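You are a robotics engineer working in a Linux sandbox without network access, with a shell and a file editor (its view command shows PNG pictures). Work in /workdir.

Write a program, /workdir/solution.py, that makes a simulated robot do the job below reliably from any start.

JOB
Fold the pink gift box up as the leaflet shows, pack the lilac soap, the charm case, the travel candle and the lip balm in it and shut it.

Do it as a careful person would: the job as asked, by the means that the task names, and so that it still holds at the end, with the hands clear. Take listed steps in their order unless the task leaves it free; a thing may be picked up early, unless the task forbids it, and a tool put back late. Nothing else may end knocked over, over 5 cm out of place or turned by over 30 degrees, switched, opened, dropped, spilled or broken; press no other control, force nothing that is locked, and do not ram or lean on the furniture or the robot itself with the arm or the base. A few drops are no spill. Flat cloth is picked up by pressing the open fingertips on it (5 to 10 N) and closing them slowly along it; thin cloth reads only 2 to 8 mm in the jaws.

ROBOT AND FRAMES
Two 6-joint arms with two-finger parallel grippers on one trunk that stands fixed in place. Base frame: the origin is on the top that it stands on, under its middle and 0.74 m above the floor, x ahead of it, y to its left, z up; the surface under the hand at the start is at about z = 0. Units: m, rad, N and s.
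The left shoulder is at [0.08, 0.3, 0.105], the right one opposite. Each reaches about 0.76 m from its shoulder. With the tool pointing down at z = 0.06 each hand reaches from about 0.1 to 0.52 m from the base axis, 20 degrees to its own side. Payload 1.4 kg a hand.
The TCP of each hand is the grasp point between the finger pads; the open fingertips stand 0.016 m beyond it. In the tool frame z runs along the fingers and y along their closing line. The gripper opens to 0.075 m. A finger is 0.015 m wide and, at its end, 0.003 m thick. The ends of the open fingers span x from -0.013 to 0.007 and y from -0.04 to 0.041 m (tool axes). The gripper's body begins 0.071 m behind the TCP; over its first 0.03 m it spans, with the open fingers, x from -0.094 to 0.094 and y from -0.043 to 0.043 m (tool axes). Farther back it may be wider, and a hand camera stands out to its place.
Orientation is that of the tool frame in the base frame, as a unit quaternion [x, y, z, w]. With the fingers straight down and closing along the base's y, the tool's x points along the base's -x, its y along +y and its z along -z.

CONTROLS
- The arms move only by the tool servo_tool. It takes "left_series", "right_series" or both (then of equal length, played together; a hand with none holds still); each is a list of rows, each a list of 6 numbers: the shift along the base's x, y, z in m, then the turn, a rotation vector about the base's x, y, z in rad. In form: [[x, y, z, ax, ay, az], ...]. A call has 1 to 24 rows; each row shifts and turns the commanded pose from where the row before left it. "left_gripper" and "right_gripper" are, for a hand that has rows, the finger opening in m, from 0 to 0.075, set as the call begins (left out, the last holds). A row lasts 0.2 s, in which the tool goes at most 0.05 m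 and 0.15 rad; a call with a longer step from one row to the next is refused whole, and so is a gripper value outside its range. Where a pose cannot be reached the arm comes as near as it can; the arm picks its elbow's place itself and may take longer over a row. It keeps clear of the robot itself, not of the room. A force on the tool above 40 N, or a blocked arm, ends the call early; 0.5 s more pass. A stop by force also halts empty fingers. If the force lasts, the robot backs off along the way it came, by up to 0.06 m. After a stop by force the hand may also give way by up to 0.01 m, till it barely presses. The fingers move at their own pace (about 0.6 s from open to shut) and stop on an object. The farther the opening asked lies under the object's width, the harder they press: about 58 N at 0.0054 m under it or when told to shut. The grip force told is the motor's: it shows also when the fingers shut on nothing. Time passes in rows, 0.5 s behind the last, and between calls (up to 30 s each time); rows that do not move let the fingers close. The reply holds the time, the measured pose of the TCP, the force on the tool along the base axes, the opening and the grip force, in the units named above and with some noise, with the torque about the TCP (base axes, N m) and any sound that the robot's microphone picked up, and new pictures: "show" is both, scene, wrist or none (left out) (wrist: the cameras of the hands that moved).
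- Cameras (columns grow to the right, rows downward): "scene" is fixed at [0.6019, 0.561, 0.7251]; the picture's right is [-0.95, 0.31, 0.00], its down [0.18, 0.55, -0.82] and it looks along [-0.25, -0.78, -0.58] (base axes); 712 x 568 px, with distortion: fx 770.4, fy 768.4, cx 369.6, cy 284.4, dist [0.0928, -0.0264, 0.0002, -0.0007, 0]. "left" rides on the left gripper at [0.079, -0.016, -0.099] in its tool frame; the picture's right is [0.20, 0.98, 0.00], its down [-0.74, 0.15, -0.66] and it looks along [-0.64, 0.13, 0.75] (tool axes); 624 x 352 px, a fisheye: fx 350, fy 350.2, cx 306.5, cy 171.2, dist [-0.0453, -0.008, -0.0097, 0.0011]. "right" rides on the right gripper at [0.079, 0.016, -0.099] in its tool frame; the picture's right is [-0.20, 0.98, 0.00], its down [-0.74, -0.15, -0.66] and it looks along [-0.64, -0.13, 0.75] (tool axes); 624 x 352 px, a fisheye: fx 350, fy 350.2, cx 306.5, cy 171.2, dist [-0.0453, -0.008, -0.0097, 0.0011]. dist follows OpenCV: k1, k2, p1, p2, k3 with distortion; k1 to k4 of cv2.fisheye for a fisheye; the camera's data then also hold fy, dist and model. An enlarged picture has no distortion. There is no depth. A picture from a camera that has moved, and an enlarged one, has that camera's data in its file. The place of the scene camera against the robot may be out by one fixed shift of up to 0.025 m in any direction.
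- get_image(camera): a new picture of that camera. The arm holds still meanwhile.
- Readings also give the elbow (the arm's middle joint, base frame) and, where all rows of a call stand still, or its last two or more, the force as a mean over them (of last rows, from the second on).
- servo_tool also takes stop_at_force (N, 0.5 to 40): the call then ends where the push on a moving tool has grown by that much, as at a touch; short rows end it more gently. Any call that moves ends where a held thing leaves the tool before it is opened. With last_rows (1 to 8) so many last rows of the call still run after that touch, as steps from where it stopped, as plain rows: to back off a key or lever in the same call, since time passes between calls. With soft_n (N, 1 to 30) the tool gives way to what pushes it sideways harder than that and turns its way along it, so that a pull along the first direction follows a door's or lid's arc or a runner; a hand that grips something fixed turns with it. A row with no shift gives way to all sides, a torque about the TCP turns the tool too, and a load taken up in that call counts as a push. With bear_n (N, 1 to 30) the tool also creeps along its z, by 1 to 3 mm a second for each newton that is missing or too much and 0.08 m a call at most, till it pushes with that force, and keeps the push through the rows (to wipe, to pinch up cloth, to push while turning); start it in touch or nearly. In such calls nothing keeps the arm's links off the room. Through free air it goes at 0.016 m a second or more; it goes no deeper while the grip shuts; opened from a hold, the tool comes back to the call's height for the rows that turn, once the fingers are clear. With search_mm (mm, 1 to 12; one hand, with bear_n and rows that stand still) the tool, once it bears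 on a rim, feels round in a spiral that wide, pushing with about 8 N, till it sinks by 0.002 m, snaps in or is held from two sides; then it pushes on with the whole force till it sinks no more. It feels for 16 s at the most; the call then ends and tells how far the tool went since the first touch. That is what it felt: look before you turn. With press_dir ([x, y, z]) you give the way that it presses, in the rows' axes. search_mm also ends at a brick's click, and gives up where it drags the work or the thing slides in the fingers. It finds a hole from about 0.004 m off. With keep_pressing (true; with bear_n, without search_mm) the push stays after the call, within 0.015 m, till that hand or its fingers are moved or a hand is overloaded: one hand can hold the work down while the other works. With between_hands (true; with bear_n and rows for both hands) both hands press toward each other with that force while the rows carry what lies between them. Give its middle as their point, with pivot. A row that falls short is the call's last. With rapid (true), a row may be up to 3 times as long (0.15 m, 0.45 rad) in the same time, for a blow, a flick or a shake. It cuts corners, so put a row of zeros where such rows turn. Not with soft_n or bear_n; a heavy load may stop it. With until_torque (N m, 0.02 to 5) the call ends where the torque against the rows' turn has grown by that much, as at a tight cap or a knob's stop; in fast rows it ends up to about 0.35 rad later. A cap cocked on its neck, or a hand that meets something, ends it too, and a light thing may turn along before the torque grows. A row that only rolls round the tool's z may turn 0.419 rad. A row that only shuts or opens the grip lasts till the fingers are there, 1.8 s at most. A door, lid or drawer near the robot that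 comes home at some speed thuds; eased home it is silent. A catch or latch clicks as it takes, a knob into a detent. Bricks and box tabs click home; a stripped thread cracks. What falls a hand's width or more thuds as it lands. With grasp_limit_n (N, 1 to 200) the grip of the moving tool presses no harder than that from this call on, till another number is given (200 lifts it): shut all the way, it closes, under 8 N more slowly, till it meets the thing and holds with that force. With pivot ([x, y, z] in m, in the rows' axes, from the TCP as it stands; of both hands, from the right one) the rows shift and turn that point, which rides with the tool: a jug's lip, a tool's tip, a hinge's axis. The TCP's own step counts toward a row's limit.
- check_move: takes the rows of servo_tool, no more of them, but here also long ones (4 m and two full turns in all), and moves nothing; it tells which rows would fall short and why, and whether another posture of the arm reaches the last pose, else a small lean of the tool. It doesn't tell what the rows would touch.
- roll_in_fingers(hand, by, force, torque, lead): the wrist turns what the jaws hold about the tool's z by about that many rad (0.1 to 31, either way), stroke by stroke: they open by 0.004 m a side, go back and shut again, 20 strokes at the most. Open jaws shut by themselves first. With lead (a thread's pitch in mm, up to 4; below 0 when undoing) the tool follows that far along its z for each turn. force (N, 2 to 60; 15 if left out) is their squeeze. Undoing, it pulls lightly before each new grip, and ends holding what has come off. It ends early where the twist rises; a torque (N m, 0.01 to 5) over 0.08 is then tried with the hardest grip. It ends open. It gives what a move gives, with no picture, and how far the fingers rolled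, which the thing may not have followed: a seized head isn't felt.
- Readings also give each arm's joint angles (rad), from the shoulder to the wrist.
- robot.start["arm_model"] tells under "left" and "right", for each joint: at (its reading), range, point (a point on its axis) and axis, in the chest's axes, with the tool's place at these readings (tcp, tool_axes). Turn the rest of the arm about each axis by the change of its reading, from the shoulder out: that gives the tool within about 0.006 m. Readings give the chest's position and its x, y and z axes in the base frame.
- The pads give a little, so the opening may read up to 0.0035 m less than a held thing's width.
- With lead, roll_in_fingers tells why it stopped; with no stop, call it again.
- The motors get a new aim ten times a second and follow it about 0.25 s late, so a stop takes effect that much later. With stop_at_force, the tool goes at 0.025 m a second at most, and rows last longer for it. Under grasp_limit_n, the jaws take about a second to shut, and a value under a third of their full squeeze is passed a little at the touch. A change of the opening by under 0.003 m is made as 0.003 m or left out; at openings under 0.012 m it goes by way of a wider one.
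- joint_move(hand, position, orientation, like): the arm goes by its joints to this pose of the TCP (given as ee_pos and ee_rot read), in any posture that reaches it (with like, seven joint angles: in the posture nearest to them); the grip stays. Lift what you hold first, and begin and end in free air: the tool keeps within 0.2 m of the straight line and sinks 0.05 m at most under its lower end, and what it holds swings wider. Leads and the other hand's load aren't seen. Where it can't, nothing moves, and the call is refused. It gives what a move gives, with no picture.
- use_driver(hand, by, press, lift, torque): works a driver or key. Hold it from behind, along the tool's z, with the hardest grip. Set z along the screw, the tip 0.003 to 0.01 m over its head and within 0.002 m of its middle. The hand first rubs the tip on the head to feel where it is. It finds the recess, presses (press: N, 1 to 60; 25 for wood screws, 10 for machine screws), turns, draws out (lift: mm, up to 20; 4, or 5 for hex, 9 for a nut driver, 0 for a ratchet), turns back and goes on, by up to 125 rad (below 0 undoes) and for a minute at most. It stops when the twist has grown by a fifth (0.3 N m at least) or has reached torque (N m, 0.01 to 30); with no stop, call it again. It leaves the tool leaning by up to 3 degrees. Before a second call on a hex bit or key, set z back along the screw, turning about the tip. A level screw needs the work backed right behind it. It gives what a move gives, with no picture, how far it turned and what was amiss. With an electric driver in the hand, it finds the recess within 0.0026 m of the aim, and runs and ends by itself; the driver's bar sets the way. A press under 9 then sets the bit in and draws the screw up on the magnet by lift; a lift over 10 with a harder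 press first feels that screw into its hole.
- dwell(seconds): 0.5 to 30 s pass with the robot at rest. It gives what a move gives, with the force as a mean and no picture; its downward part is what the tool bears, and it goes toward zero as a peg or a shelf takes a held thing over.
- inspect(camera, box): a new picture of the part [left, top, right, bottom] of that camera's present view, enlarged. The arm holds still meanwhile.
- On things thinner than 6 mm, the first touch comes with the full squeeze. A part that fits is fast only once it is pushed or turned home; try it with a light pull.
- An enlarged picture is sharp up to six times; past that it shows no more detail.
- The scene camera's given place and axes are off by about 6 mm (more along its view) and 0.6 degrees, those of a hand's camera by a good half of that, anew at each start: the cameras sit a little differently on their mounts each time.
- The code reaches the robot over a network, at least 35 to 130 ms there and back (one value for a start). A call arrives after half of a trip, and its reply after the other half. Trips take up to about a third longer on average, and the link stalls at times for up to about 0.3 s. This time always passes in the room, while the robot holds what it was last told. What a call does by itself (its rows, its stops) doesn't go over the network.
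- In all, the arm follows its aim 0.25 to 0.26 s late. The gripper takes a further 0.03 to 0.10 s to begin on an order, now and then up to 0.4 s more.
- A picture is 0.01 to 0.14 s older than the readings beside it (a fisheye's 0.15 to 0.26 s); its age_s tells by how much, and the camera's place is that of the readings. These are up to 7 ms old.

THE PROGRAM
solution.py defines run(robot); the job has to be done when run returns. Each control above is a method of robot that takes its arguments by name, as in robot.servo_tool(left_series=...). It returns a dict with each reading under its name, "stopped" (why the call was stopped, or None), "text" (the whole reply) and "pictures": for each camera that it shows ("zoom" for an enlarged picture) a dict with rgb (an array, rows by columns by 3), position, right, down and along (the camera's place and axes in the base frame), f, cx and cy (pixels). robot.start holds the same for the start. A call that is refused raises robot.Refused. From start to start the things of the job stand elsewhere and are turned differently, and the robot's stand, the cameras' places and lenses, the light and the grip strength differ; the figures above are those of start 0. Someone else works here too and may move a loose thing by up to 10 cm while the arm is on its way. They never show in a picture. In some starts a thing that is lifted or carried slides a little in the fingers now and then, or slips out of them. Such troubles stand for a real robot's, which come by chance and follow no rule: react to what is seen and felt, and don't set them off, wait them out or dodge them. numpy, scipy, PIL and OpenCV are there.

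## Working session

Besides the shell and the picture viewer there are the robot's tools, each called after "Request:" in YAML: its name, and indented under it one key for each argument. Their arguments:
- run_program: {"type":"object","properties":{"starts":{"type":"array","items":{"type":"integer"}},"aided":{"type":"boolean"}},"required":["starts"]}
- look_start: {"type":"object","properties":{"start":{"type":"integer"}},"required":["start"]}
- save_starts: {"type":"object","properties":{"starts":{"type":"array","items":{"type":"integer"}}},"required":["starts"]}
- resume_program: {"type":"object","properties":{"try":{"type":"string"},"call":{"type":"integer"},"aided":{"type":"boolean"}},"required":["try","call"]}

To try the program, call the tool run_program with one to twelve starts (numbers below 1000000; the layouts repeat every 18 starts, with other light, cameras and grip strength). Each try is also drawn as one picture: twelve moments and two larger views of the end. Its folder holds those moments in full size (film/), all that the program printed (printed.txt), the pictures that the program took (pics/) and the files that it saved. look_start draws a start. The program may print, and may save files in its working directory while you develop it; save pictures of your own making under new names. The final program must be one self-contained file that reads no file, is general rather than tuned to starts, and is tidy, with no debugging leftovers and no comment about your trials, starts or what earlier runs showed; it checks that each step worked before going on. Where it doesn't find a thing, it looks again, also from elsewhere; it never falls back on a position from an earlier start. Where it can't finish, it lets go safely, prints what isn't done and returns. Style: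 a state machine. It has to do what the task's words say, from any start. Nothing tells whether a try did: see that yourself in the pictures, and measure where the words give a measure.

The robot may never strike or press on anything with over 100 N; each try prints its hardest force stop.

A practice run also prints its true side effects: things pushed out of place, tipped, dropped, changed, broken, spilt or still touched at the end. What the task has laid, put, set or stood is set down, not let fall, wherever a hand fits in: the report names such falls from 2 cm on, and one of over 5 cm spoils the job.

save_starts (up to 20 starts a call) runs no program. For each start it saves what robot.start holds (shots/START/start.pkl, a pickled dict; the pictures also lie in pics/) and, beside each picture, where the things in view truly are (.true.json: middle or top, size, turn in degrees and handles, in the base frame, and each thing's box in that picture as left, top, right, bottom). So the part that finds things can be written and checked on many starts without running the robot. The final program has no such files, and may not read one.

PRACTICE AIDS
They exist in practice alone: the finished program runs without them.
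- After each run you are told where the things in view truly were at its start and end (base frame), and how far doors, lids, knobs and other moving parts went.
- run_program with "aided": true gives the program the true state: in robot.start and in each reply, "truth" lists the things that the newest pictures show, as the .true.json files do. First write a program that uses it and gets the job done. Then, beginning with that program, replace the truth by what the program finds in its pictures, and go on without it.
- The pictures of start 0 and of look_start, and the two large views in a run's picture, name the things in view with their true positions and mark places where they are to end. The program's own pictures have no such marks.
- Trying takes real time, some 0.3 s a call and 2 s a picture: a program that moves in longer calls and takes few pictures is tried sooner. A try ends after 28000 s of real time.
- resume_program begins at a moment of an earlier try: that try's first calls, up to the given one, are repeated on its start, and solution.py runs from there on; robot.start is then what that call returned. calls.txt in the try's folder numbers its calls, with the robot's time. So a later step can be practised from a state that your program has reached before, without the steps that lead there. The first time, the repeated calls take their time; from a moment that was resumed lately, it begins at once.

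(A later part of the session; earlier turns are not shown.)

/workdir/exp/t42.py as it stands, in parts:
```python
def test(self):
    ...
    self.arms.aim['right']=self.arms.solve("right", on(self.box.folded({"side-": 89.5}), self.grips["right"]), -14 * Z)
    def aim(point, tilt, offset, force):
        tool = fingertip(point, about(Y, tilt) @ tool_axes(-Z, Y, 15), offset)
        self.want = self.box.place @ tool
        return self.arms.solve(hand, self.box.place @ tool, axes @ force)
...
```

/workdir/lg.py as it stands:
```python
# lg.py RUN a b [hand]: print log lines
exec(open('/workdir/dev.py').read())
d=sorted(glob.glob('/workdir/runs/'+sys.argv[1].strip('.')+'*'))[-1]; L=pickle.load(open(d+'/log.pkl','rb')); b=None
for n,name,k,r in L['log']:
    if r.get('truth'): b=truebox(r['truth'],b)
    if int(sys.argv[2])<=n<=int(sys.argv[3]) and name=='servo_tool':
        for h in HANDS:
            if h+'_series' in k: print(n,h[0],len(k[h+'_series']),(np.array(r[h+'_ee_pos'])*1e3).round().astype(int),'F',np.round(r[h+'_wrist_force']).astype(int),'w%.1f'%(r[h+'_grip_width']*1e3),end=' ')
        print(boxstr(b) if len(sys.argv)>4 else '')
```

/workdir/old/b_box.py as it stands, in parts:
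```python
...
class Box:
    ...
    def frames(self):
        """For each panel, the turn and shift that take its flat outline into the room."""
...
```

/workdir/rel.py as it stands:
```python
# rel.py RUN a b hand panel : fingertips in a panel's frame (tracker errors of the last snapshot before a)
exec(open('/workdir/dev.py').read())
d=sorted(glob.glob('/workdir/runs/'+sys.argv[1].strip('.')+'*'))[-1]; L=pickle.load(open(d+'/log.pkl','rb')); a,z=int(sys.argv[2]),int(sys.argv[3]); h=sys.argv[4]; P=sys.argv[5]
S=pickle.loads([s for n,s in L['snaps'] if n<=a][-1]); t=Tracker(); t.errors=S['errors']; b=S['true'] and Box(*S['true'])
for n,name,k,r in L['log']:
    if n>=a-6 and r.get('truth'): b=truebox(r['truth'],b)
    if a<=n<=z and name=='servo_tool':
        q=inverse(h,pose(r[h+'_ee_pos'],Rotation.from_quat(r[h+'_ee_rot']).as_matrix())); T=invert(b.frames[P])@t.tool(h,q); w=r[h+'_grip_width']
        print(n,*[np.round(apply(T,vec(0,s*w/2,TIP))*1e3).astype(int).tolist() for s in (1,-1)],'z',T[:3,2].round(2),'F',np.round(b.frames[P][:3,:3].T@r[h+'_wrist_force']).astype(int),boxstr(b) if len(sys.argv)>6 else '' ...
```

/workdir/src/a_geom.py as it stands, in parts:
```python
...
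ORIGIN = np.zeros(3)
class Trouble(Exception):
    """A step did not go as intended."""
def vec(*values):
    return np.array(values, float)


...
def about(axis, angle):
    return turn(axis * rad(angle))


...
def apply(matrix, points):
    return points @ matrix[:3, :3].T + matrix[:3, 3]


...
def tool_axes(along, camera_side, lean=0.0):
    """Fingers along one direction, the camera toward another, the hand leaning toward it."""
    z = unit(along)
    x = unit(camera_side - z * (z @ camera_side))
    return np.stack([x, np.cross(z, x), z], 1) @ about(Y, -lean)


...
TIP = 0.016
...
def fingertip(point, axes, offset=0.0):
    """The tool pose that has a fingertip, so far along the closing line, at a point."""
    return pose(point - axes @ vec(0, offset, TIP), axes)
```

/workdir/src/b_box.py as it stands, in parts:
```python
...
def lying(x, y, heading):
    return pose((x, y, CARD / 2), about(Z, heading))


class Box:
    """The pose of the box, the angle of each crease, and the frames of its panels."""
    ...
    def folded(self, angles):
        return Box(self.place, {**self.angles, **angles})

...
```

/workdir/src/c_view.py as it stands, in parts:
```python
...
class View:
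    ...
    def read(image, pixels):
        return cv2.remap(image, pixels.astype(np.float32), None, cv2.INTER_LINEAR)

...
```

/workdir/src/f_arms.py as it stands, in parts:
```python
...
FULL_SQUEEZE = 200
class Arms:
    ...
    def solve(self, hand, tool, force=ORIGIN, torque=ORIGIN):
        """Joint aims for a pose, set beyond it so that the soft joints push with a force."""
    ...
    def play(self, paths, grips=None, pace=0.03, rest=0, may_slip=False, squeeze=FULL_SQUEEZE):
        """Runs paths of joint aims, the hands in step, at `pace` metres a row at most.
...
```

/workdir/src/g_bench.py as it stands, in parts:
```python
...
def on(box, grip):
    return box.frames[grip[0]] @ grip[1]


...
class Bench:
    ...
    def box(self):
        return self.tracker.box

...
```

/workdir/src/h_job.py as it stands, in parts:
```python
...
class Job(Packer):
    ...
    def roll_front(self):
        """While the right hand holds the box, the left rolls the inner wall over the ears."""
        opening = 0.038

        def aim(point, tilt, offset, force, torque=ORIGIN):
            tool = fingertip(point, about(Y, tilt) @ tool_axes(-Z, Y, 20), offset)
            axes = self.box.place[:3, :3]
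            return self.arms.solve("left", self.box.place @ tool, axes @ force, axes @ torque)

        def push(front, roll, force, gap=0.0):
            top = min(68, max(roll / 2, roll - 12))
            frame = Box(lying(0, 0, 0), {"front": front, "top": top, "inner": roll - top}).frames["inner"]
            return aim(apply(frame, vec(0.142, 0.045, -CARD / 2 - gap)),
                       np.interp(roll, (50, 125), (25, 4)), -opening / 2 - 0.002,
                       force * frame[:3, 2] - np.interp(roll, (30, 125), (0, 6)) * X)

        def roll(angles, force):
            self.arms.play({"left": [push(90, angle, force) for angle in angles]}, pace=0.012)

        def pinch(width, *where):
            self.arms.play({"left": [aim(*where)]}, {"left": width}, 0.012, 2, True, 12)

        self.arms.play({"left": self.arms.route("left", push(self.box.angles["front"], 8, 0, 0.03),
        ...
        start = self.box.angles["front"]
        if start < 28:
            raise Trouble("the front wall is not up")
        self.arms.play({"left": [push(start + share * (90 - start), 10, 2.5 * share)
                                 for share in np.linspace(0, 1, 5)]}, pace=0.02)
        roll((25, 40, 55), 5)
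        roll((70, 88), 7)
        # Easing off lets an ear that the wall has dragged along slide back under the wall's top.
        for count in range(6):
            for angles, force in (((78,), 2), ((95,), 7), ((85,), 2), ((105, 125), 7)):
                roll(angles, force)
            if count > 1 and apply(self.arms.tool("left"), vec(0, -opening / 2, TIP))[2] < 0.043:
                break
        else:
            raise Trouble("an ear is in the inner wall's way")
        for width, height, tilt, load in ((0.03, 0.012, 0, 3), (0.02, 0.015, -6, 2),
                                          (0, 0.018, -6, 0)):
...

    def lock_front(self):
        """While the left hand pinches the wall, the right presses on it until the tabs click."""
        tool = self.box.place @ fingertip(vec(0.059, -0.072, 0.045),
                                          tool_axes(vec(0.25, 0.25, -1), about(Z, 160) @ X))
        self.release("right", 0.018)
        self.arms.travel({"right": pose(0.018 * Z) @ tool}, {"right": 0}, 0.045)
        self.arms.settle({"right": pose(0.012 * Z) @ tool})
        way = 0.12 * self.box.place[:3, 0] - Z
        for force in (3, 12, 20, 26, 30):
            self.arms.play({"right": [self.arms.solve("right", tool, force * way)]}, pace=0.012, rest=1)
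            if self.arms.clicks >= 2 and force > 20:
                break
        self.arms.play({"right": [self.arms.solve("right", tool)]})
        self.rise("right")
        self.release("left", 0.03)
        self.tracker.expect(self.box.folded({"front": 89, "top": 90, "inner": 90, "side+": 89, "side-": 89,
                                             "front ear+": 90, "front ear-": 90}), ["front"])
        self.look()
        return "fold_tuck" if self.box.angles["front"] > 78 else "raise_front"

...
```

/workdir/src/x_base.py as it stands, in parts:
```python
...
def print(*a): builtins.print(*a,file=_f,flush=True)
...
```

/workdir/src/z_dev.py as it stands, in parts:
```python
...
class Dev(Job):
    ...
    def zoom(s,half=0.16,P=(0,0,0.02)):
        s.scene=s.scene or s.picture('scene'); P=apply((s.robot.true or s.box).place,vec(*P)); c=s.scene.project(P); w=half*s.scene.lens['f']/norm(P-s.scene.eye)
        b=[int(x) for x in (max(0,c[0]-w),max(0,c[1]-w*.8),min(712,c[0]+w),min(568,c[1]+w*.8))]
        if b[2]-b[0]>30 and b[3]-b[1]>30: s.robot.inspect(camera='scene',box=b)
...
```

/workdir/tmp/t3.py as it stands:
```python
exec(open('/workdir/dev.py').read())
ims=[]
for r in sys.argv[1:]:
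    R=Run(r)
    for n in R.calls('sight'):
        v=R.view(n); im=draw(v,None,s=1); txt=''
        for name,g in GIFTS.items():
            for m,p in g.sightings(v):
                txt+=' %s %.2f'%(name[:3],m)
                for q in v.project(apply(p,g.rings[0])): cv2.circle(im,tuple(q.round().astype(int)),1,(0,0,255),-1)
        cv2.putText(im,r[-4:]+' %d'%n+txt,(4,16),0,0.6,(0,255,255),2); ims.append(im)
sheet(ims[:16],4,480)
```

```bash
cd /workdir; ./out; python3 lg.py . 199 250 b | sed 's/be[+-]8[0-9]//g'
```

```text
#### 063_start12
resumed 191 346.7
== raise_front 192 t347 (299,2,2) h-4 s+69 fe+67 be+86 s-69 fe-83 be-87
  . look 210 l q0.53 -9 -4 -0.3
== roll_front 210 t378 (266,2,2) h67 fr=40 s+63 fe+67 be+86 s-92 fe-88 be-87
  . look 212 l q0.59 -10 -5 -0.3
== recover 239 t410 (265,1,2) h68 fr=91 to=59 in=29 s+83 fe+99 be+86 s-92 fe-105 be-87
!! TROUBLE an ear is in the inner wall's way ['roll_front']
   239  (265,1,2) h68 fr=91 to=59 in=29 s+83 fe+99 be+86 s-92 fe-105 be-87 | w 37.1 2.2 F [-2, 2, 11] [0, 1, 14]
== END recover 241 t410 (265,1,2) h68 fr=91 to=59 in=29 s+83 fe+99 be+86 s-92 fe-105 be-87
199 l 14 [330 185  43] F [1 0 0] w43.9 (258,4,41) h67 nose-1 roll-20 s+69 fe+67  s-78 fe-82 
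200 l 1 [326 185  39] F [ 0 -1  0] w43.9 (258,4,41) h67 nose-1 roll-20 s+69 fe+67  s-78 fe-82 
201 l 3 [310 139  42] F [ 2  1 -1] w43.9 (258,4,41) h67 nose-1 roll-20 s+69 fe+67  s-78 fe-82 
202 r 6 [341 -62  47] F [-3 -1  0] w2.2 (267,3,9) h68 nose+0 roll+4 fr=7 to=3 in=3 s+69 fe+67  s-84 fe-82 
203 l 3 [311 140  38] F [2 1 1] w2.2 (266,2,5) h67 nose-0 roll+1 fr=16 to=9 in=7 s+69 fe+67  s-81 fe-82 
204 l 8 [286  85  89] F [2 3 0] w2.2 204 r 8 [341 -66  43] F [-2  1  8] w2.2 (264,1,2) h68 fr=71 to=6 in=4 s+63 fe+80  s-76 fe-84 
205 l 5 [279  67  93] F [3 4 4] w2.2 205 r 5 [327 -58  46] F [ 0  1 12] w2.2 (264,1,2) h68 fr=84 to=4 in=3 s+63 fe+87  s-92 fe-89 
206 l 6 [304 120  69] F [ 1 -1 -1] w2.2 206 r 6 [327 -59  45] F [-1  0 16] w2.2 (266,2,2) h67 fr=47 s+63 fe+68  s-92 fe-89 
207 l 1 [304 120  69] F [-3  1 -1] w2.2 (266,2,2) h67 fr=47 s+63 fe+67  s-92 fe-89 
208 l 1 [304 119  69] F [-1  0  1] w40.0 (266,2,2) h67 fr=40 s+63 fe+67  s-92 fe-88 
209 l 2 [298 148  94] F [ 0  0 -1] w40.0 (266,2,2) h67 fr=40 s+63 fe+67  s-92 fe-88 
211 l 7 [288 178  46] F [ 0 -1  1] w37.1 (266,2,2) h67 fr=40 s+63 fe+67  s-92 fe-88 
213 l 6 [254 102  82] F [ 1  2 -2] w36.7 (266,2,2) h67 fr=90 to=5 in=4 s+62 fe+92  s-92 fe-90 
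214 l 4 [244  85  77] F [2 5 5] w36.7 (265,1,2) h68 fr=91 to=31 in=12 s+62 fe+104  s-92 fe-106 
215 l 3 [239  75  68] F [1 6 9] w36.7 (265,1,2) h68 fr=91 to=60 in=14 s+72 fe+122  s-92 fe-107 
216 l 2 [241  75  69] F [1 4 3] w36.7 (265,1,2) h68 fr=91 to=60 in=11 s+72 fe+119  s-92 fe-105 
217 l 2 [239  73  68] F [1 6 9] w36.7 (265,1,2) h68 fr=91 to=62 in=14 s+75 fe+122  s-92 fe-105 
218 l 2 [240  74  69] F [0 4 3] w36.7 (265,1,2) h68 fr=91 to=62 in=12 s+75 fe+119  s-92 fe-105 
219 l 3 [239  71  66] F [-1  5 14] w36.7 (265,1,2) h68 fr=91 to=66 in=21 s+82 fe+123  s-92 fe-105 
220 l 3 [240  72  70] F [1 2 3] w36.7 (265,1,2) h68 fr=91 to=57 in=13 s+78 fe+108  s-92 fe-105 
221 l 2 [239  70  65] F [1 3 8] w36.7 (265,1,2) h68 fr=91 to=62 in=20 s+82 fe+110  s-92 fe-105 
222 l 2 [240  70  67] F [1 1 3] w36.7 (265,1,2) h68 fr=91 to=62 in=16 s+81 fe+108  s-92 fe-105 
223 l 3 [239  68  60] F [-1  3  9] w37.1 (265,1,2) h68 fr=91 to=65 in=35 s+87 fe+107  s-92 fe-105 
224 l 3 [240  69  69] F [1 0 1] w36.7 (265,1,2) h68 fr=91 to=53 in=22 s+82 fe+98  s-92 fe-105 
225 l 2 [238  67  67] F [0 4 8] w37.1 (265,1,2) h68 fr=91 to=56 in=24 s+83 fe+98  s-92 fe-105 
226 l 2 [239  67  69] F [0 1 1] w37.1 (265,1,2) h68 fr=91 to=55 in=23 s+82 fe+98  s-92 fe-105 
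227 l 3 [237  64  66] F [-2  3 12] w36.7 (265,1,2) h68 fr=91 to=60 in=29 s+83 fe+99  s-92 fe-105 
228 l 3 [239  67  69] F [2 0 1] w37.1 (265,1,2) h68 fr=91 to=54 in=22 s+82 fe+98  s-92 fe-105 
229 l 2 [238  66  67] F [0 5 9] w37.1 (265,1,2) h68 fr=91 to=57 in=24 s+83 fe+98  s-92 fe-105 
230 l 2 [239  66  68] F [0 1 4] w37.1 (265,1,2) h68 fr=91 to=55 in=23 s+82 fe+98  s-92 fe-105 
231 l 3 [238  64  65] F [-3  3 11] w37.1 (265,1,2) h68 fr=91 to=59 in=29 s+83 fe+99  s-92 fe-105 
232 l 3 [240  67  70] F [2 0 0] w37.1 (265,1,2) h68 fr=91 to=52 in=22 s+82 fe+98  s-92 fe-105 
233 l 2 [238  66  67] F [-1  3  6] w37.1 (265,1,2) h68 fr=91 to=56 in=24 s+83 fe+98  s-92 fe-105 
234 l 2 [240  66  69] F [0 0 3] w37.1 (265,1,2) h68 fr=91 to=55 in=23 s+82 fe+98  s-92 fe-105 
235 l 3 [238  64  66] F [-2  3 10] w37.1 (265,1,2) h68 fr=91 to=59 in=29 s+83 fe+99  s-92 fe-105 
236 l 3 [241  67  69] F [-1  0  1] w37.1 (265,1,2) h68 fr=91 to=54 in=22 s+82 fe+98  s-92 fe-105 
237 l 2 [239  65  67] F [0 4 7] w37.1 (265,1,2) h68 fr=91 to=56 in=24 s+83 fe+98  s-92 fe-105 
238 l 2 [240  66  69] F [2 0 2] w37.1 (265,1,2) h68 fr=91 to=55 in=23 s+83 fe+98  s-92 fe-105 
239 l 3 [238  64  66] F [-2  2 11] w37.1 (265,1,2) h68 fr=91 to=59 in=29 s+83 fe+99  s-92 fe-105 
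```

```bash
cd /workdir && python3 - <<'EOF'
p='/workdir/src/h_job.py'; s=open(p).read()
s=s.replace('''        opening = 0.038

        def aim(point''','''        opening = 0.052

        def aim(point''')
s=s.replace("np.interp(roll, (50, 125), (25, 4)), -opening","np.interp(roll + front, (50, 100, 140, 215), (12, 25, 25, 4)), -opening")
s=s.replace("np.interp(roll, (30, 125), (0, 6)) * X","np.interp(roll, (40, 85, 125), (0, 1.2, 5.5)) * X")
open(p,'w').write(s)
EOF
python3 rel.py 063 211 215 left inner; python3 rel.py 063 223 227 left base;  python3 - <<'EOF'
exec(open('/workdir/dev.py').read())
for fr in (30,40):
  f=Box(lying(0,0,0),{'front':fr,'top':4,'inner':4}).frames['inner']
  for gap in (.03,0):
    for tilt,op in ((25,.038),(12,.052),(25,.052)):
        T=fingertip(apply(f,vec(.142,.045,-.0015-gap)),about(Y,tilt)@tool_axes(-Z,Y,20),-op/2-.002); print(fr,gap,tilt,op,[(apply(T,vec(0,s*op/2,TIP))*1e3).round() for s in(-1,1)],(apply(f,vec(.16,0,0))*1e3).round())
EOF
```

```text
211 [160, 50, -54] [146, 50, -19] z [-0.87 -0.35 -0.35] F [ 0 -1  1] 
213 [118, 53, -26] [139, 53, 4] z [-0.78 -0.32  0.53] F [-2  0 -2] 
214 [109, 54, -10] [143, 54, 4] z [-0.36 -0.32  0.88] F [ 0  0 -7] 
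215 [109, 54, 2] [145, 55, 2] z [ 0.01 -0.33  0.95] F [ -4   2 -10] 
223 [64, 52, 36] [27, 53, 41] z [-0.12 -0.33 -0.94] F [2 2 9] 
224 [60, 52, 43] [25, 52, 55] z [-0.31 -0.32 -0.89] F [ 1 -1  1] 
225 [59, 53, 42] [23, 53, 51] z [-0.25 -0.33 -0.91] F [3 2 8] 
226 [59, 52, 43] [24, 52, 54] z [-0.28 -0.33 -0.9 ] F [1 1 1] 
227 [59, 52, 42] [23, 53, 47] z [-0.14 -0.34 -0.93] F [ 2  3 12] 
30 0.03 25 0.038 [array([151.,  45.,  17.]), array([185.,  45.,   1.])] [144.   0.  54.]
30 0.03 12 0.052 [array([151.,  45.,  17.]), array([202.,  45.,   6.])] [144.   0.  54.]
30 0.03 25 0.052 [array([151.,  45.,  17.]), array([198.,  45.,  -5.])] [144.   0.  54.]
30 0 25 0.038 [array([132.,  45.,  40.]), array([167.,  45.,  24.])] [144.   0.  54.]
30 0 12 0.052 [array([133.,  45.,  41.]), array([183.,  45.,  30.])] [144.   0.  54.]
30 0 25 0.052 [array([132.,  45.,  40.]), array([180.,  45.,  19.])] [144.   0.  54.]
40 0.03 25 0.038 [array([147.,  45.,  31.]), array([181.,  45.,  15.])] [134.   0.  66.]
40 0.03 12 0.052 [array([147.,  45.,  31.]), array([198.,  45.,  21.])] [134.   0.  66.]
40 0.03 25 0.052 [array([147.,  45.,  31.]), array([194.,  45.,   9.])] [134.   0.  66.]
40 0 25 0.038 [array([125.,  45.,  51.]), array([159.,  45.,  35.])] [134.   0.  66.]
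40 0 12 0.052 [array([125.,  45.,  51.]), array([176.,  45.,  41.])] [134.   0.  66.]
40 0 25 0.052 [array([125.,  45.,  51.]), array([172.,  45.,  29.])] [134.   0.  66.]
```

```bash
cd /workdir && ./mkdev from=062:raise_front troubles=0
```

```text
resume 062_start0 call 193 clock 348.9
resume 062_start12 call 191 clock 345.5
resume 062_start16 call 255 clock 465.5
```

Request:
resume_program:
  try: "062_start12"
  call: 191
  aided: true

```text
start 12: the program ran to its end; ended at 403 s after 43 calls; force stops 0; side effects: pamper box front is still touched; pamper box inner is still touched; pamper box left side is still touched; picture: runs/064_start12/film.png
truly, at the start (base frame, m): pink gift box middle [0.247, 0.28, 0.002], turned 116.0 degrees; lilac soap middle [0.115, 0.023, 0.013], turned -32.0 degrees; pink gift box inside top [0.245, 0.279, 0.003], turned 116.0 degrees; charm case middle [0.334, 0.114, 0.015], turned 118.0 degrees; travel candle middle [0.37, 0.557, 0.014], turned -149.0 degrees; lip balm middle [0.104, 0.553, 0.012], turned -48.0 degrees; pink gift box inner wall middle [0.37, 0.341, 0.002], turned to 0.0 degrees (shut 90.0, open 0.0); pink gift box wall top middle [0.348, 0.33, 0.002], turned to -0.0 degrees (shut 90.0, open 0.0); pink gift box front wall middle [0.326, 0.319, 0.002], turned to -0.0 degrees (shut 90.0, open 0.0); pink gift box left front ear middle [0.378, 0.219, 0.002], turned to -0.0 degrees (shut 90.0, open 0.0); pink gift box left side middle [0.297, 0.179, 0.002], turned to 0.0 degrees (shut 90.0, open 0.0); pink gift box right front ear middle [0.278, 0.421, 0.002], turned to -0.0 degrees (shut 90.0, open 0.0); pink gift box right side middle [0.197, 0.381, 0.002], turned to 0.0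 degrees (shut 90.0, open 0.0); pink gift box back wall middle [0.168, 0.241, 0.002], turned to -0.0 degrees (shut 90.0, open 0.0); pink gift box left back ear middle [0.219, 0.14, 0.002], turned to 0.0 degrees (shut 90.0, open 0.0); pink gift box right back ear middle [0.118, 0.342, 0.002], turned to 0.0 degrees (shut 90.0, open 0.0)
truly, at the end (base frame, m): pink gift box middle [0.266, 0.0, 0.002], turned 158.0 degrees; lilac soap middle [0.239, 0.553, 0.013], turned -134.0 degrees; pink gift box inside top [0.265, -0.001, 0.003], turned 158.0 degrees; charm case middle [0.241, 0.662, 0.015], turned -137.0 degrees; travel candle middle [0.37, 0.557, 0.014], turned -149.0 degrees; lip balm middle [0.104, 0.553, 0.012], turned -48.0 degrees; pink gift box right front ear middle [0.23, 0.083, 0.023], turned to 90.0 degrees (shut 90.0, open 0.0); pink gift box left back ear middle [0.303, -0.085, 0.022], turned to 86.7 degrees (shut 90.0, open 0.0); pink gift box left side middle [0.35, -0.034, 0.023], turned to 91.8 degrees (shut 90.0, open 0.0); pink gift box wall top middle [0.289, 0.058, 0.044], turned to 98.2 degrees (shut 90.0, open 0.0); pink gift box inner wall middle [0.285, 0.047, 0.024], turned to 55.8 degrees (shut 90.0, open 0.0); pink gift box front wall middle [0.291, 0.062, 0.023], turned to 90.6 degrees (shut 90.0, open 0.0); pink gift box right side middle [0.181, 0.035, 0.023], turned to 90.0 degrees (shut 90.0, open 0.0); pink gift box left front ear middle [0.349, 0.035, 0.022], turned to 90.0 degrees (shut 90.0, open 0.0); pink gift box back wall middle [0.232, -0.081, 0.002], turned to 0.2 degrees (shut 90.0, open 0.0); pink gift box right back ear middle [0.179, -0.034, 0.023], turned to 85.9 degrees (shut 90.0, open 0.0)
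truly, parts that move: pink gift box inner wall turns from 90 (shut) to 0 (open) degrees: 0 at the start, 0 to 55.8 on the way, 55.8 at the end; pink gift box wall top turns from 90 (shut) to 0 (open) degrees: -0 at the start, -0 to 98.6 on the way, 98.2 at the end; pink gift box front wall turns from 90 (shut) to 0 (open) degrees: -0 at the start, -0 to 91.5 on the way, 90.6 at the end; pink gift box left front ear turns from 90 (shut) to 0 (open) degrees: -0 at the start, -0 to 108.8 on the way, 90 at the end; pink gift box left side turns from 90 (shut) to 0 (open) degrees: 0 at the start, 0 to 92.1 on the way, 91.8 at the end; pink gift box right front ear turns from 90 (shut) to 0 (open) degrees: -0 at the start, -0 to 123.8 on the way, 90 at the end; pink gift box right side turns from 90 (shut) to 0 (open) degrees: 0 at the start, 0 to 91.3 on the way, 90 at the end; pink gift box back wall turns from 90 (shut) to 0 (open) degrees: -0 at the start, -0.8 to 0.2 on the way, 0.2 at the end
```

```bash
cd /workdir; ./out; python3 lg.py . 213 250 b | sed 's/be[+-]8[0-9]//g'
```

```text
#### 064_start12
resumed 191 346.7
== raise_front 192 t347 (299,2,2) h-4 s+69 fe+67 be+86 s-69 fe-83 be-87
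  . look 211 l q0.55 -9 -4 -0.3
== roll_front 211 t378 (266,1,2) h67 fr=40 s+63 fe+67 be+86 s-92 fe-88 be-87
  . look 213 l q0.47 -10 -5 -0.6
== recover 231 t402 (266,0,2) h68 fr=91 to=98 in=56 s+90 fe+90 be+86 s-92 fe-90 be-87
!! TROUBLE the inner wall does not come down ['roll_front']
   231  (266,0,2) h68 fr=91 to=98 in=56 s+90 fe+90 be+86 s-92 fe-90 be-87 | w 22.7 2.2 F [1, 3, 0] [0, -1, 16]
== END recover 233 t402 (266,0,2) h68 fr=91 to=98 in=56 s+90 fe+90 be+86 s-92 fe-90 be-87
214 l 6 [258 109  82] F [1 2 0] w51.8 (266,1,2) h67 fr=88 to=4 in=3 s+62 fe+89  s-92 fe-90 
215 l 4 [248  89  75] F [2 4 5] w51.8 (266,0,2) h67 fr=91 to=30 in=13 s+62 fe+104  s-92 fe-106 
216 l 3 [244  80  65] F [0 4 7] w51.8 (265,0,2) h68 fr=92 to=63 in=13 s+74 fe+124  s-92 fe-109 
217 l 2 [245  80  66] F [0 2 4] w51.8 (266,0,2) h68 fr=92 to=63 in=9 s+74 fe+121  s-92 fe-109 
218 l 2 [243  79  64] F [-1  4  6] w51.8 (266,0,2) h67 fr=92 to=68 in=10 s+77 fe+124  s-92 fe-109 
219 l 2 [244  79  66] F [0 1 2] w51.8 (266,0,2) h68 fr=91 to=66 in=8 s+77 fe+120  s-92 fe-108 
220 l 3 [243  76  59] F [0 4 8] w51.8 (266,1,2) h67 fr=92 to=85 in=10 s+91 fe+121  s-92 fe-109 
221 l 3 [245  80  66] F [2 0 2] w51.8 (266,1,2) h68 fr=91 to=67 in=6 s+83 fe+102  s-92 fe-92 
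222 l 2 [243  79  61] F [0 1 3] w52.2 (266,0,2) h68 fr=91 to=76 in=9 s+86 fe+102  s-92 fe-92 
223 l 2 [245  79  63] F [0 1 2] w51.8 (266,1,2) h68 fr=91 to=74 in=7 s+86 fe+101  s-92 fe-91 
224 l 3 [243  77  54] F [0 2 5] w51.8 (266,0,2) h68 fr=91 to=98 in=10 s+90 fe+93  s-92 fe-91 
225 l 3 [245  80  65] F [0 0 2] w51.8 (266,0,2) h68 fr=90 to=70 in=4 s+88 fe+90  s-92 fe-90 
226 l 2 [243  78  59] F [0 1 2] w52.2 (266,0,2) h68 fr=90 to=82 in=6 s+89 fe+90  s-92 fe-90 
227 l 2 [245  78  62] F [0 1 1] w51.8 (266,0,2) h68 fr=90 to=78 in=5 s+89 fe+90  s-92 fe-90 
228 l 3 [243  76  54] F [-1  2  5] w51.8 (266,0,2) h68 fr=91 to=97 in=10 s+90 fe+90  s-92 fe-90 
229 l 5 [240  63  41] F [2 3 7] w31.3 (266,0,2) h68 fr=91 to=99 in=37 s+90 fe+90  s-92 fe-90 
230 l 3 [242  67  40] F [1 5 2] w22.7 (266,0,2) h68 fr=91 to=98 in=56 s+90 fe+90  s-92 fe-90 
231 l 3 [242  67  40] F [1 3 0] w22.7 (266,0,2) h68 fr=91 to=98 in=56 s+90 fe+90  s-92 fe-90 
```

```bash
cd /workdir && python3 - <<'EOF'
p='/workdir/src/h_job.py'; s=open(p).read()
i=s.index("        for count in range(6):"); j=s.index("    def lock_front")
s=s[:i]+'''        for angles, force in (((78,), 2), ((95,), 7), ((85,), 2), ((105, 125), 7)) * 3:
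            roll(angles, force)
        if apply(self.arms.tool("left"), vec(0, -opening / 2, TIP))[2] > 0.05:
            raise Trouble("an ear is in the inner wall's way")
        pinch(0.029, 0.012, 3)
        pinch(0.029, 0.004, 10)
        # Prising the side outward makes its ear lift the wall's top, and the tabs off the base.
        self.hold_side(86, 0.5)
        for width in (0.018, 0):
            pinch(width, 0.005, 4)
        if not 0.006 < self.arms.width("left") < 0.012:
            raise Trouble("the inner wall does not come down")
        self.hold_side(89, 0)
        pinch(0, 0.008, 0, squeeze=10)
        return "lock_front"

    def hold_side(self, angle, torque):
        tool = on(self.box.folded({"side-": angle}), self.grips["right"])
        self.arms.play({"right": [self.arms.solve("right", tool, -12 * Z,
                                                  torque * self.box.place[:3, 0])]}, may_slip=True)

'''+s[j:]
s=s.replace('''        def pinch(width, *where):
            self.arms.play({"left": [aim(*where)]}, {"left": width}, 0.012, 2, True, 12)
''','''        def pinch(width, height, load, squeeze=FULL_SQUEEZE):
            where = aim(vec(0.0682, 0.045, height), -2, max(width, 0.01) / 2, vec(-2, 0, -load))
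            self.arms.play({"left": [where]}, {"left": width}, 0.012, 1, True, squeeze)
''')
s=s.replace("def aim(point, tilt, offset, force, torque=ORIGIN):","def aim(point, tilt, offset, force):").replace('''            axes = self.box.place[:3, :3]
            return self.arms.solve("left", self.box.place @ tool, axes @ force, axes @ torque)''','''            return self.arms.solve("left", self.box.place @ tool, self.box.place[:3, :3] @ force)''')
s=s.replace("vec(0.142, 0.045,","vec(0.144, 0.045,")
open(p,'w').write(s)
EOF
./mkdev from=062_start12:raise_front troubles=0
```

```text
resume 062_start12 call 191 clock 345.5
```

Request:
resume_program:
  try: "062_start12"
  call: 191
  aided: true

```text
start 12: the program ran to its end; ended at 783 s after 270 calls; force stops 0; side effects: none; picture: runs/065_start12/film.png
truly, at the start (base frame, m): pink gift box middle [0.247, 0.28, 0.002], turned 116.0 degrees; lilac soap middle [0.115, 0.023, 0.013], turned -32.0 degrees; pink gift box inside top [0.245, 0.279, 0.003], turned 116.0 degrees; charm case middle [0.334, 0.114, 0.015], turned 118.0 degrees; travel candle middle [0.37, 0.557, 0.014], turned -149.0 degrees; lip balm middle [0.104, 0.553, 0.012], turned -48.0 degrees; pink gift box inner wall middle [0.37, 0.341, 0.002], turned to 0.0 degrees (shut 90.0, open 0.0); pink gift box wall top middle [0.348, 0.33, 0.002], turned to -0.0 degrees (shut 90.0, open 0.0); pink gift box front wall middle [0.326, 0.319, 0.002], turned to -0.0 degrees (shut 90.0, open 0.0); pink gift box left front ear middle [0.378, 0.219, 0.002], turned to -0.0 degrees (shut 90.0, open 0.0); pink gift box left side middle [0.297, 0.179, 0.002], turned to 0.0 degrees (shut 90.0, open 0.0); pink gift box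 right front ear middle [0.278, 0.421, 0.002], turned to -0.0 degrees (shut 90.0, open 0.0); pink gift box right side middle [0.197, 0.381, 0.002], turned to 0.0 degrees (shut 90.0, open 0.0); pink gift box back wall middle [0.168, 0.241, 0.002], turned to -0.0 degrees (shut 90.0, open 0.0); pink gift box left back ear middle [0.219, 0.14, 0.002], turned to 0.0 degrees (shut 90.0, open 0.0); pink gift box right back ear middle [0.118, 0.342, 0.002], turned to 0.0 degrees (shut 90.0, open 0.0)
truly, at the end (base frame, m): pink gift box middle [0.278, 0.085, 0.002], turned -175.0 degrees; pink gift box inside top [0.278, 0.084, 0.003], turned -175.0 degrees; pink gift box lid middle [0.278, 0.078, 0.042], turned to 94.7 degrees (shut 90.0, open 0.0); pink gift box wall top middle [0.272, 0.149, 0.045], turned to 83.8 degrees (shut 90.0, open 0.0); pink gift box left lid wing middle [0.365, 0.088, 0.026], turned to 88.7 degrees (shut 90.0, open 0.0); pink gift box left side middle [0.369, 0.093, 0.023], turned to 89.5 degrees (shut 90.0, open 0.0); pink gift box left back ear middle [0.35, 0.028, 0.023], turned to 89.7 degrees (shut 90.0, open 0.0); pink gift box back wall middle [0.283, 0.018, 0.023], turned to 87.3 degrees (shut 90.0, open 0.0); pink gift box lid flap middle [0.273, 0.14, 0.023], turned to 84.9 degrees (shut 90.0, open 0.0); pink gift box inner wall middle [0.273, 0.145, 0.024], turned to 95.2 degrees (shut 90.0, open 0.0); pink gift box left front ear middle [0.337, 0.154, 0.023], turned to 89.5 degrees (shut 90.0, open 0.0); pink gift box front wall middle [0.272, 0.152, 0.023], turned to 89.3 degrees (shut 90.0, open 0.0); pink gift box right lid wing middle [0.191, 0.073, 0.026], turned to 88.7 degrees (shut 90.0, open 0.0); pink gift box right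 back ear middle [0.216, 0.016, 0.023], turned to 89.7 degrees (shut 90.0, open 0.0); pink gift box right side middle [0.186, 0.078, 0.023], turned to 89.5 degrees (shut 90.0, open 0.0)
truly, parts that move: pink gift box inner wall turns from 90 (shut) to 0 (open) degrees: 0 at the start, 0 to 112.6 on the way, 95.2 at the end; pink gift box wall top turns from 90 (shut) to 0 (open) degrees: -0 at the start, -0 to 98.7 on the way, 83.8 at the end; pink gift box front wall turns from 90 (shut) to 0 (open) degrees: -0 at the start, -0 to 91.6 on the way, 89.3 at the end; pink gift box left front ear turns from 90 (shut) to 0 (open) degrees: -0 at the start, -0 to 110.4 on the way, 89.5 at the end; pink gift box left side turns from 90 (shut) to 0 (open) degrees: 0 at the start, 0 to 92.1 on the way, 89.5 at the end; pink gift box right front ear turns from 90 (shut) to 0 (open) degrees: -0 at the start, -0 to 124.8 on the way, 89.5 at the end; pink gift box right side turns from 90 (shut) to 0 (open) degrees: 0 at the start, 0 to 91.8 on the way, 89.5 at the end; pink gift box back wall turns from 90 (shut) to 0 (open) degrees: -0 at the start, -0.7 to 90.6 on the way, 87.3 at the end
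```

```bash
cd /workdir; ./out | sed 's/be[+-]8[0-9]//g'; python3 lg.py . 227 250 b | sed 's/be[+-]8[0-9]//g'
```

```text
#### 065_start12
resumed 191 346.7
== raise_front 192 t347 (299,2,2) h-4 s+69 fe+67  s-69 fe-83 
  . look 211 l q0.53 -9 -4 -0.4
== roll_front 211 t378 (266,1,2) h67 fr=40 s+63 fe+67  s-92 fe-88 
  . look 213 l q0.50 -10 -5 -0.5
== lock_front 236 t408 (266,-1,2) h68 fr=90 to=68 in=112 s+88 fe+90  s-88 fe-90 
  >> 245 heard: click, click
  . look 254 lr q0.85 -7 -4 -0.5 to 92/81
== fold_tuck 254 t433 (262,-7,2) h68 fr=89 to=81 in=98 s+89 fe+90  s-89 fe-90 
  . look 277 lr q0.61 -7 -4 -0.7 to 96/80 in 90/99
== fold_tuck 277 t471 (276,79,2) h108 ba=18 tu=44  
== fold_wing 277 t471 (276,79,2) h108 ba=18 tu=44  
  . look 293 lr q0.78 -8 -3 -0.4 to 100/80 in 90/99
== fold_wing 293 t499 (161,-2,2) h-178 ba=18 tu=44  
  . look 305 lr q0.78 -8 -4 -0.5 to 106/80 in 90/99
== fold_wing 305 t524 (158,9,2) h180 ba=17 tu=43  w+67 
  . look 318 lr q0.76 -8 -3 -0.4 to 112/80 in 90/99 fe+ 78/90 fe- 77/90
== fold_wing 318 t550 (154,-3,2) h-179 ba=17 tu=43  w+67  w-67
== crease_wings 318 t550 (154,-3,2) h-179 ba=17 tu=43  w+67  w-67
  . look 328 lr q0.76 -7 -3 -0.7 to 123/80 in 90/99 fe+ 77/90 fe- 77/90
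== crease_wings 328 t565 (161,2,2) h-176 ba=18 tu=43  w+90  w-89
== pack 328 t565 (161,2,2) h-176 ba=18 tu=43  w+90  w-89
  . look 343 lr q0.73 -7 -4 -0.4 to 127/80 in 90/99 fe+ 77/90 fe- 74/90
== pack 343 t592 (277,86,2) h96 ba=17 tu=43  w+90  w-89
  . put lilac [-9, 2] [0.22 0.08]
  . look 363 lr q0.71 -6 -3 -0.5 to 132/80 in 90/99 fe+ 79/90 fe- 71/90
== pack 363 t625 (277,86,2) h96 ba=17 tu=43  w+90  w-89
  . put charm [-10, -6] [0.33 0.1 ]
  . look 383 lr q0.67 -6 -3 -0.5 to 138/80 in 90/99 fe- 70/90
== pack 383 t657 (277,86,2) h96 ba=16 tu=43  w+90  w-89
  . put trave [-8, -4] [0.28 0.05]
  . look 404 lr q0.63 -7 -3 -0.4 to 144/80 in 90/99 fe+ 77/90 fe- 72/90
== pack 404 t690 (277,86,2) h96 ba=16 tu=43  w+90  w-89
  . put lip b [-7, -4] [0.27 0.1 ]
  . look 424 lr q0.65 -6 -7 -0.4 to 130/80 in 73/99 fe+ 75/90 fe- 72/90
== pack 424 t722 (277,86,2) h96 ba=16 tu=43  w+90  w-89
== raise_lid 424 t722 (277,86,2) h96 ba=16 tu=43  w+90  w-89
  . look 433 r q0.62 -7 -5 -0.3 to 134/84 in 73/95 fe+ 74/90 fe- 72/90
  . look 444 l q0.51 -6 -7 -0.8 to 124/84 in 64/95 fe+ 74/90 fe- 79/90
== tuck_in 444 t759 (277,86,2) h95 ba=91 li=55 tu=43 be+90 w+89 be-90 w-89
  . look 459 lr q0.76 -6 -4 -0.5 to 128/84 in 64/95 fe+ 75/90 fe- 80/90
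== check_lid 459 t781 (278,85,2) h95 ba=87 li=95 tu=85 be+90 w+89 be-90 w-89
== END done 459 t781 (278,85,2) h95 ba=87 li=95 tu=85 be+90 w+89 be-90 w-89
227 l 2 [244  76  63] F [2 0 2] w51.8 (266,1,2) h68 fr=90 to=76 in=5 s+88 fe+90  s-92 fe-90 
228 l 3 [242  74  53] F [-1  3  4] w51.8 (266,1,2) h68 fr=91 to=97 in=11 s+90 fe+90  s-92 fe-90 
229 l 4 [241  66  44] F [0 4 9] w29.5 (267,2,2) h67 fr=91 to=99 in=35 s+90 fe+90  s-92 fe-90 
230 l 4 [240  66  28] F [0 1 7] w29.5 (267,2,2) h67 fr=91 to=98 in=53 s+90 fe+90  s-92 fe-90 
231 r 2 [331 -62  46] F [-3  1 12] w2.5 (267,2,2) h67 fr=90 to=96 in=55 s+90 fe+90  s-90 fe-90 
232 l 3 [244  72  28] F [0 0 1] w16.2 (267,0,2) h68 fr=89 to=74 in=97 s+88 fe+90  s-88 fe-90 
233 l 7 [242  70  27] F [2 0 4] w17.3 233 r 7 [332 -62  46] F [-1 -2 14] w2.2 (267,0,2) h68 fr=89 to=75 in=95 s+88 fe+90  s-88 fe-90 
234 l 2 [242  72  27] F [1 2 6] w8.6 (266,-1,2) h68 fr=90 to=67 in=113 s+88 fe+90  s-88 fe-90 
235 r 1 [332 -61  46] F [ 2  0 16] w2.2 (266,-1,2) h68 fr=90 to=67 in=113 s+88 fe+90  s-88 fe-90 
236 l 3 [243  72  28] F [ 0  2 -1] w9.0 (266,-1,2) h68 fr=90 to=68 in=112 s+88 fe+90  s-88 fe-90 
237 r 2 [333 -60  49] F [ 0 -2  4] w2.2 (266,-1,2) h68 fr=90 to=68 in=112 s+88 fe+90  s-88 fe-90 
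238 r 1 [332 -61  48] F [0 0 0] w18.0 (264,-5,2) h68 fr=90 to=68 in=112 s+88 fe+90  s-88 fe-90 
239 r 2 [320 -81  73] F [0 2 0] w18.0 (262,-7,2) h68 fr=90 to=68 in=112 s+88 fe+90  s-88 fe-90 
240 r 6 [351  28  85] F [-4 -2 -1] w0.0 (262,-7,2) h68 fr=90 to=68 in=112 s+88 fe+90  s-88 fe-90 
241 r 1 [352  32  81] F [-3 -2  0] w0.0 (262,-7,2) h68 fr=90 to=68 in=112 s+88 fe+90  s-88 fe-90 
242 r 3 [352  31  69] F [2 1 6] w0.0 (262,-7,2) h68 fr=90 to=68 in=112 s+88 fe+90  s-88 fe-90 
243 r 4 [352  31  66] F [-2 -2 12] w0.0 (262,-7,2) h68 fr=90 to=69 in=111 s+88 fe+90  s-88 fe-90 
244 r 4 [352  30  64] F [-3 -3 18] w0.0 (262,-7,2) h68 fr=90 to=73 in=107 s+88 fe+90  s-88 fe-90 
245 r 3 [352  30  62] F [-1 -2 24] w0.0 (262,-7,2) h68 fr=90 to=81 in=100 s+89 fe+90  s-89 fe-90 
246 r 3 [351  31  68] F [-2 -2  0] w0.0 (262,-7,2) h68 fr=90 to=81 in=99 s+89 fe+90  s-89 fe-90 
247 r 3 [348  29 120] F [-4 -3 -1] w0.0 (262,-7,2) h68 fr=90 to=81 in=99 s+89 fe+90  s-89 fe-90 
248 l 1 [240  67  28] F [-1  2 -1] w9.4 (262,-7,2) h68 fr=90 to=81 in=99 s+89 fe+90  s-89 fe-90 
249 l 1 [240  67  28] F [-1  1  0] w30.2 (262,-7,2) h68 fr=89 to=81 in=98 s+89 fe+90  s-89 fe-90 
250 l 2 [226  73  61] F [ 0  0 -1] w30.2 (262,-7,2) h68 fr=89 to=81 in=98 s+89 fe+90  s-89 fe-90 
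```

```bash
cd /workdir && mkdir -p old/v3 && cp src/* old/v3/ && python3 tmp/t3.py 065 && python3 - <<'EOF'
import cv2,glob,numpy as np
a=cv2.imread('/workdir/tmp/a.png'); z=cv2.imread(sorted(glob.glob('/workdir/runs/065*/pics/*zoom.png'))[-1]); z=cv2.resize(z,(600,600*z.shape[0]//z.shape[1]))
a=cv2.resize(a,None,fx=.7,fy=.7,interpolation=cv2.INTER_AREA); cv2.imwrite('/workdir/tmp/a.png',np.hstack([a,np.pad(z,((0,len(a)-len(z)),(0,0),(0,0)))]))
EOF
```

```text
(no output)
```

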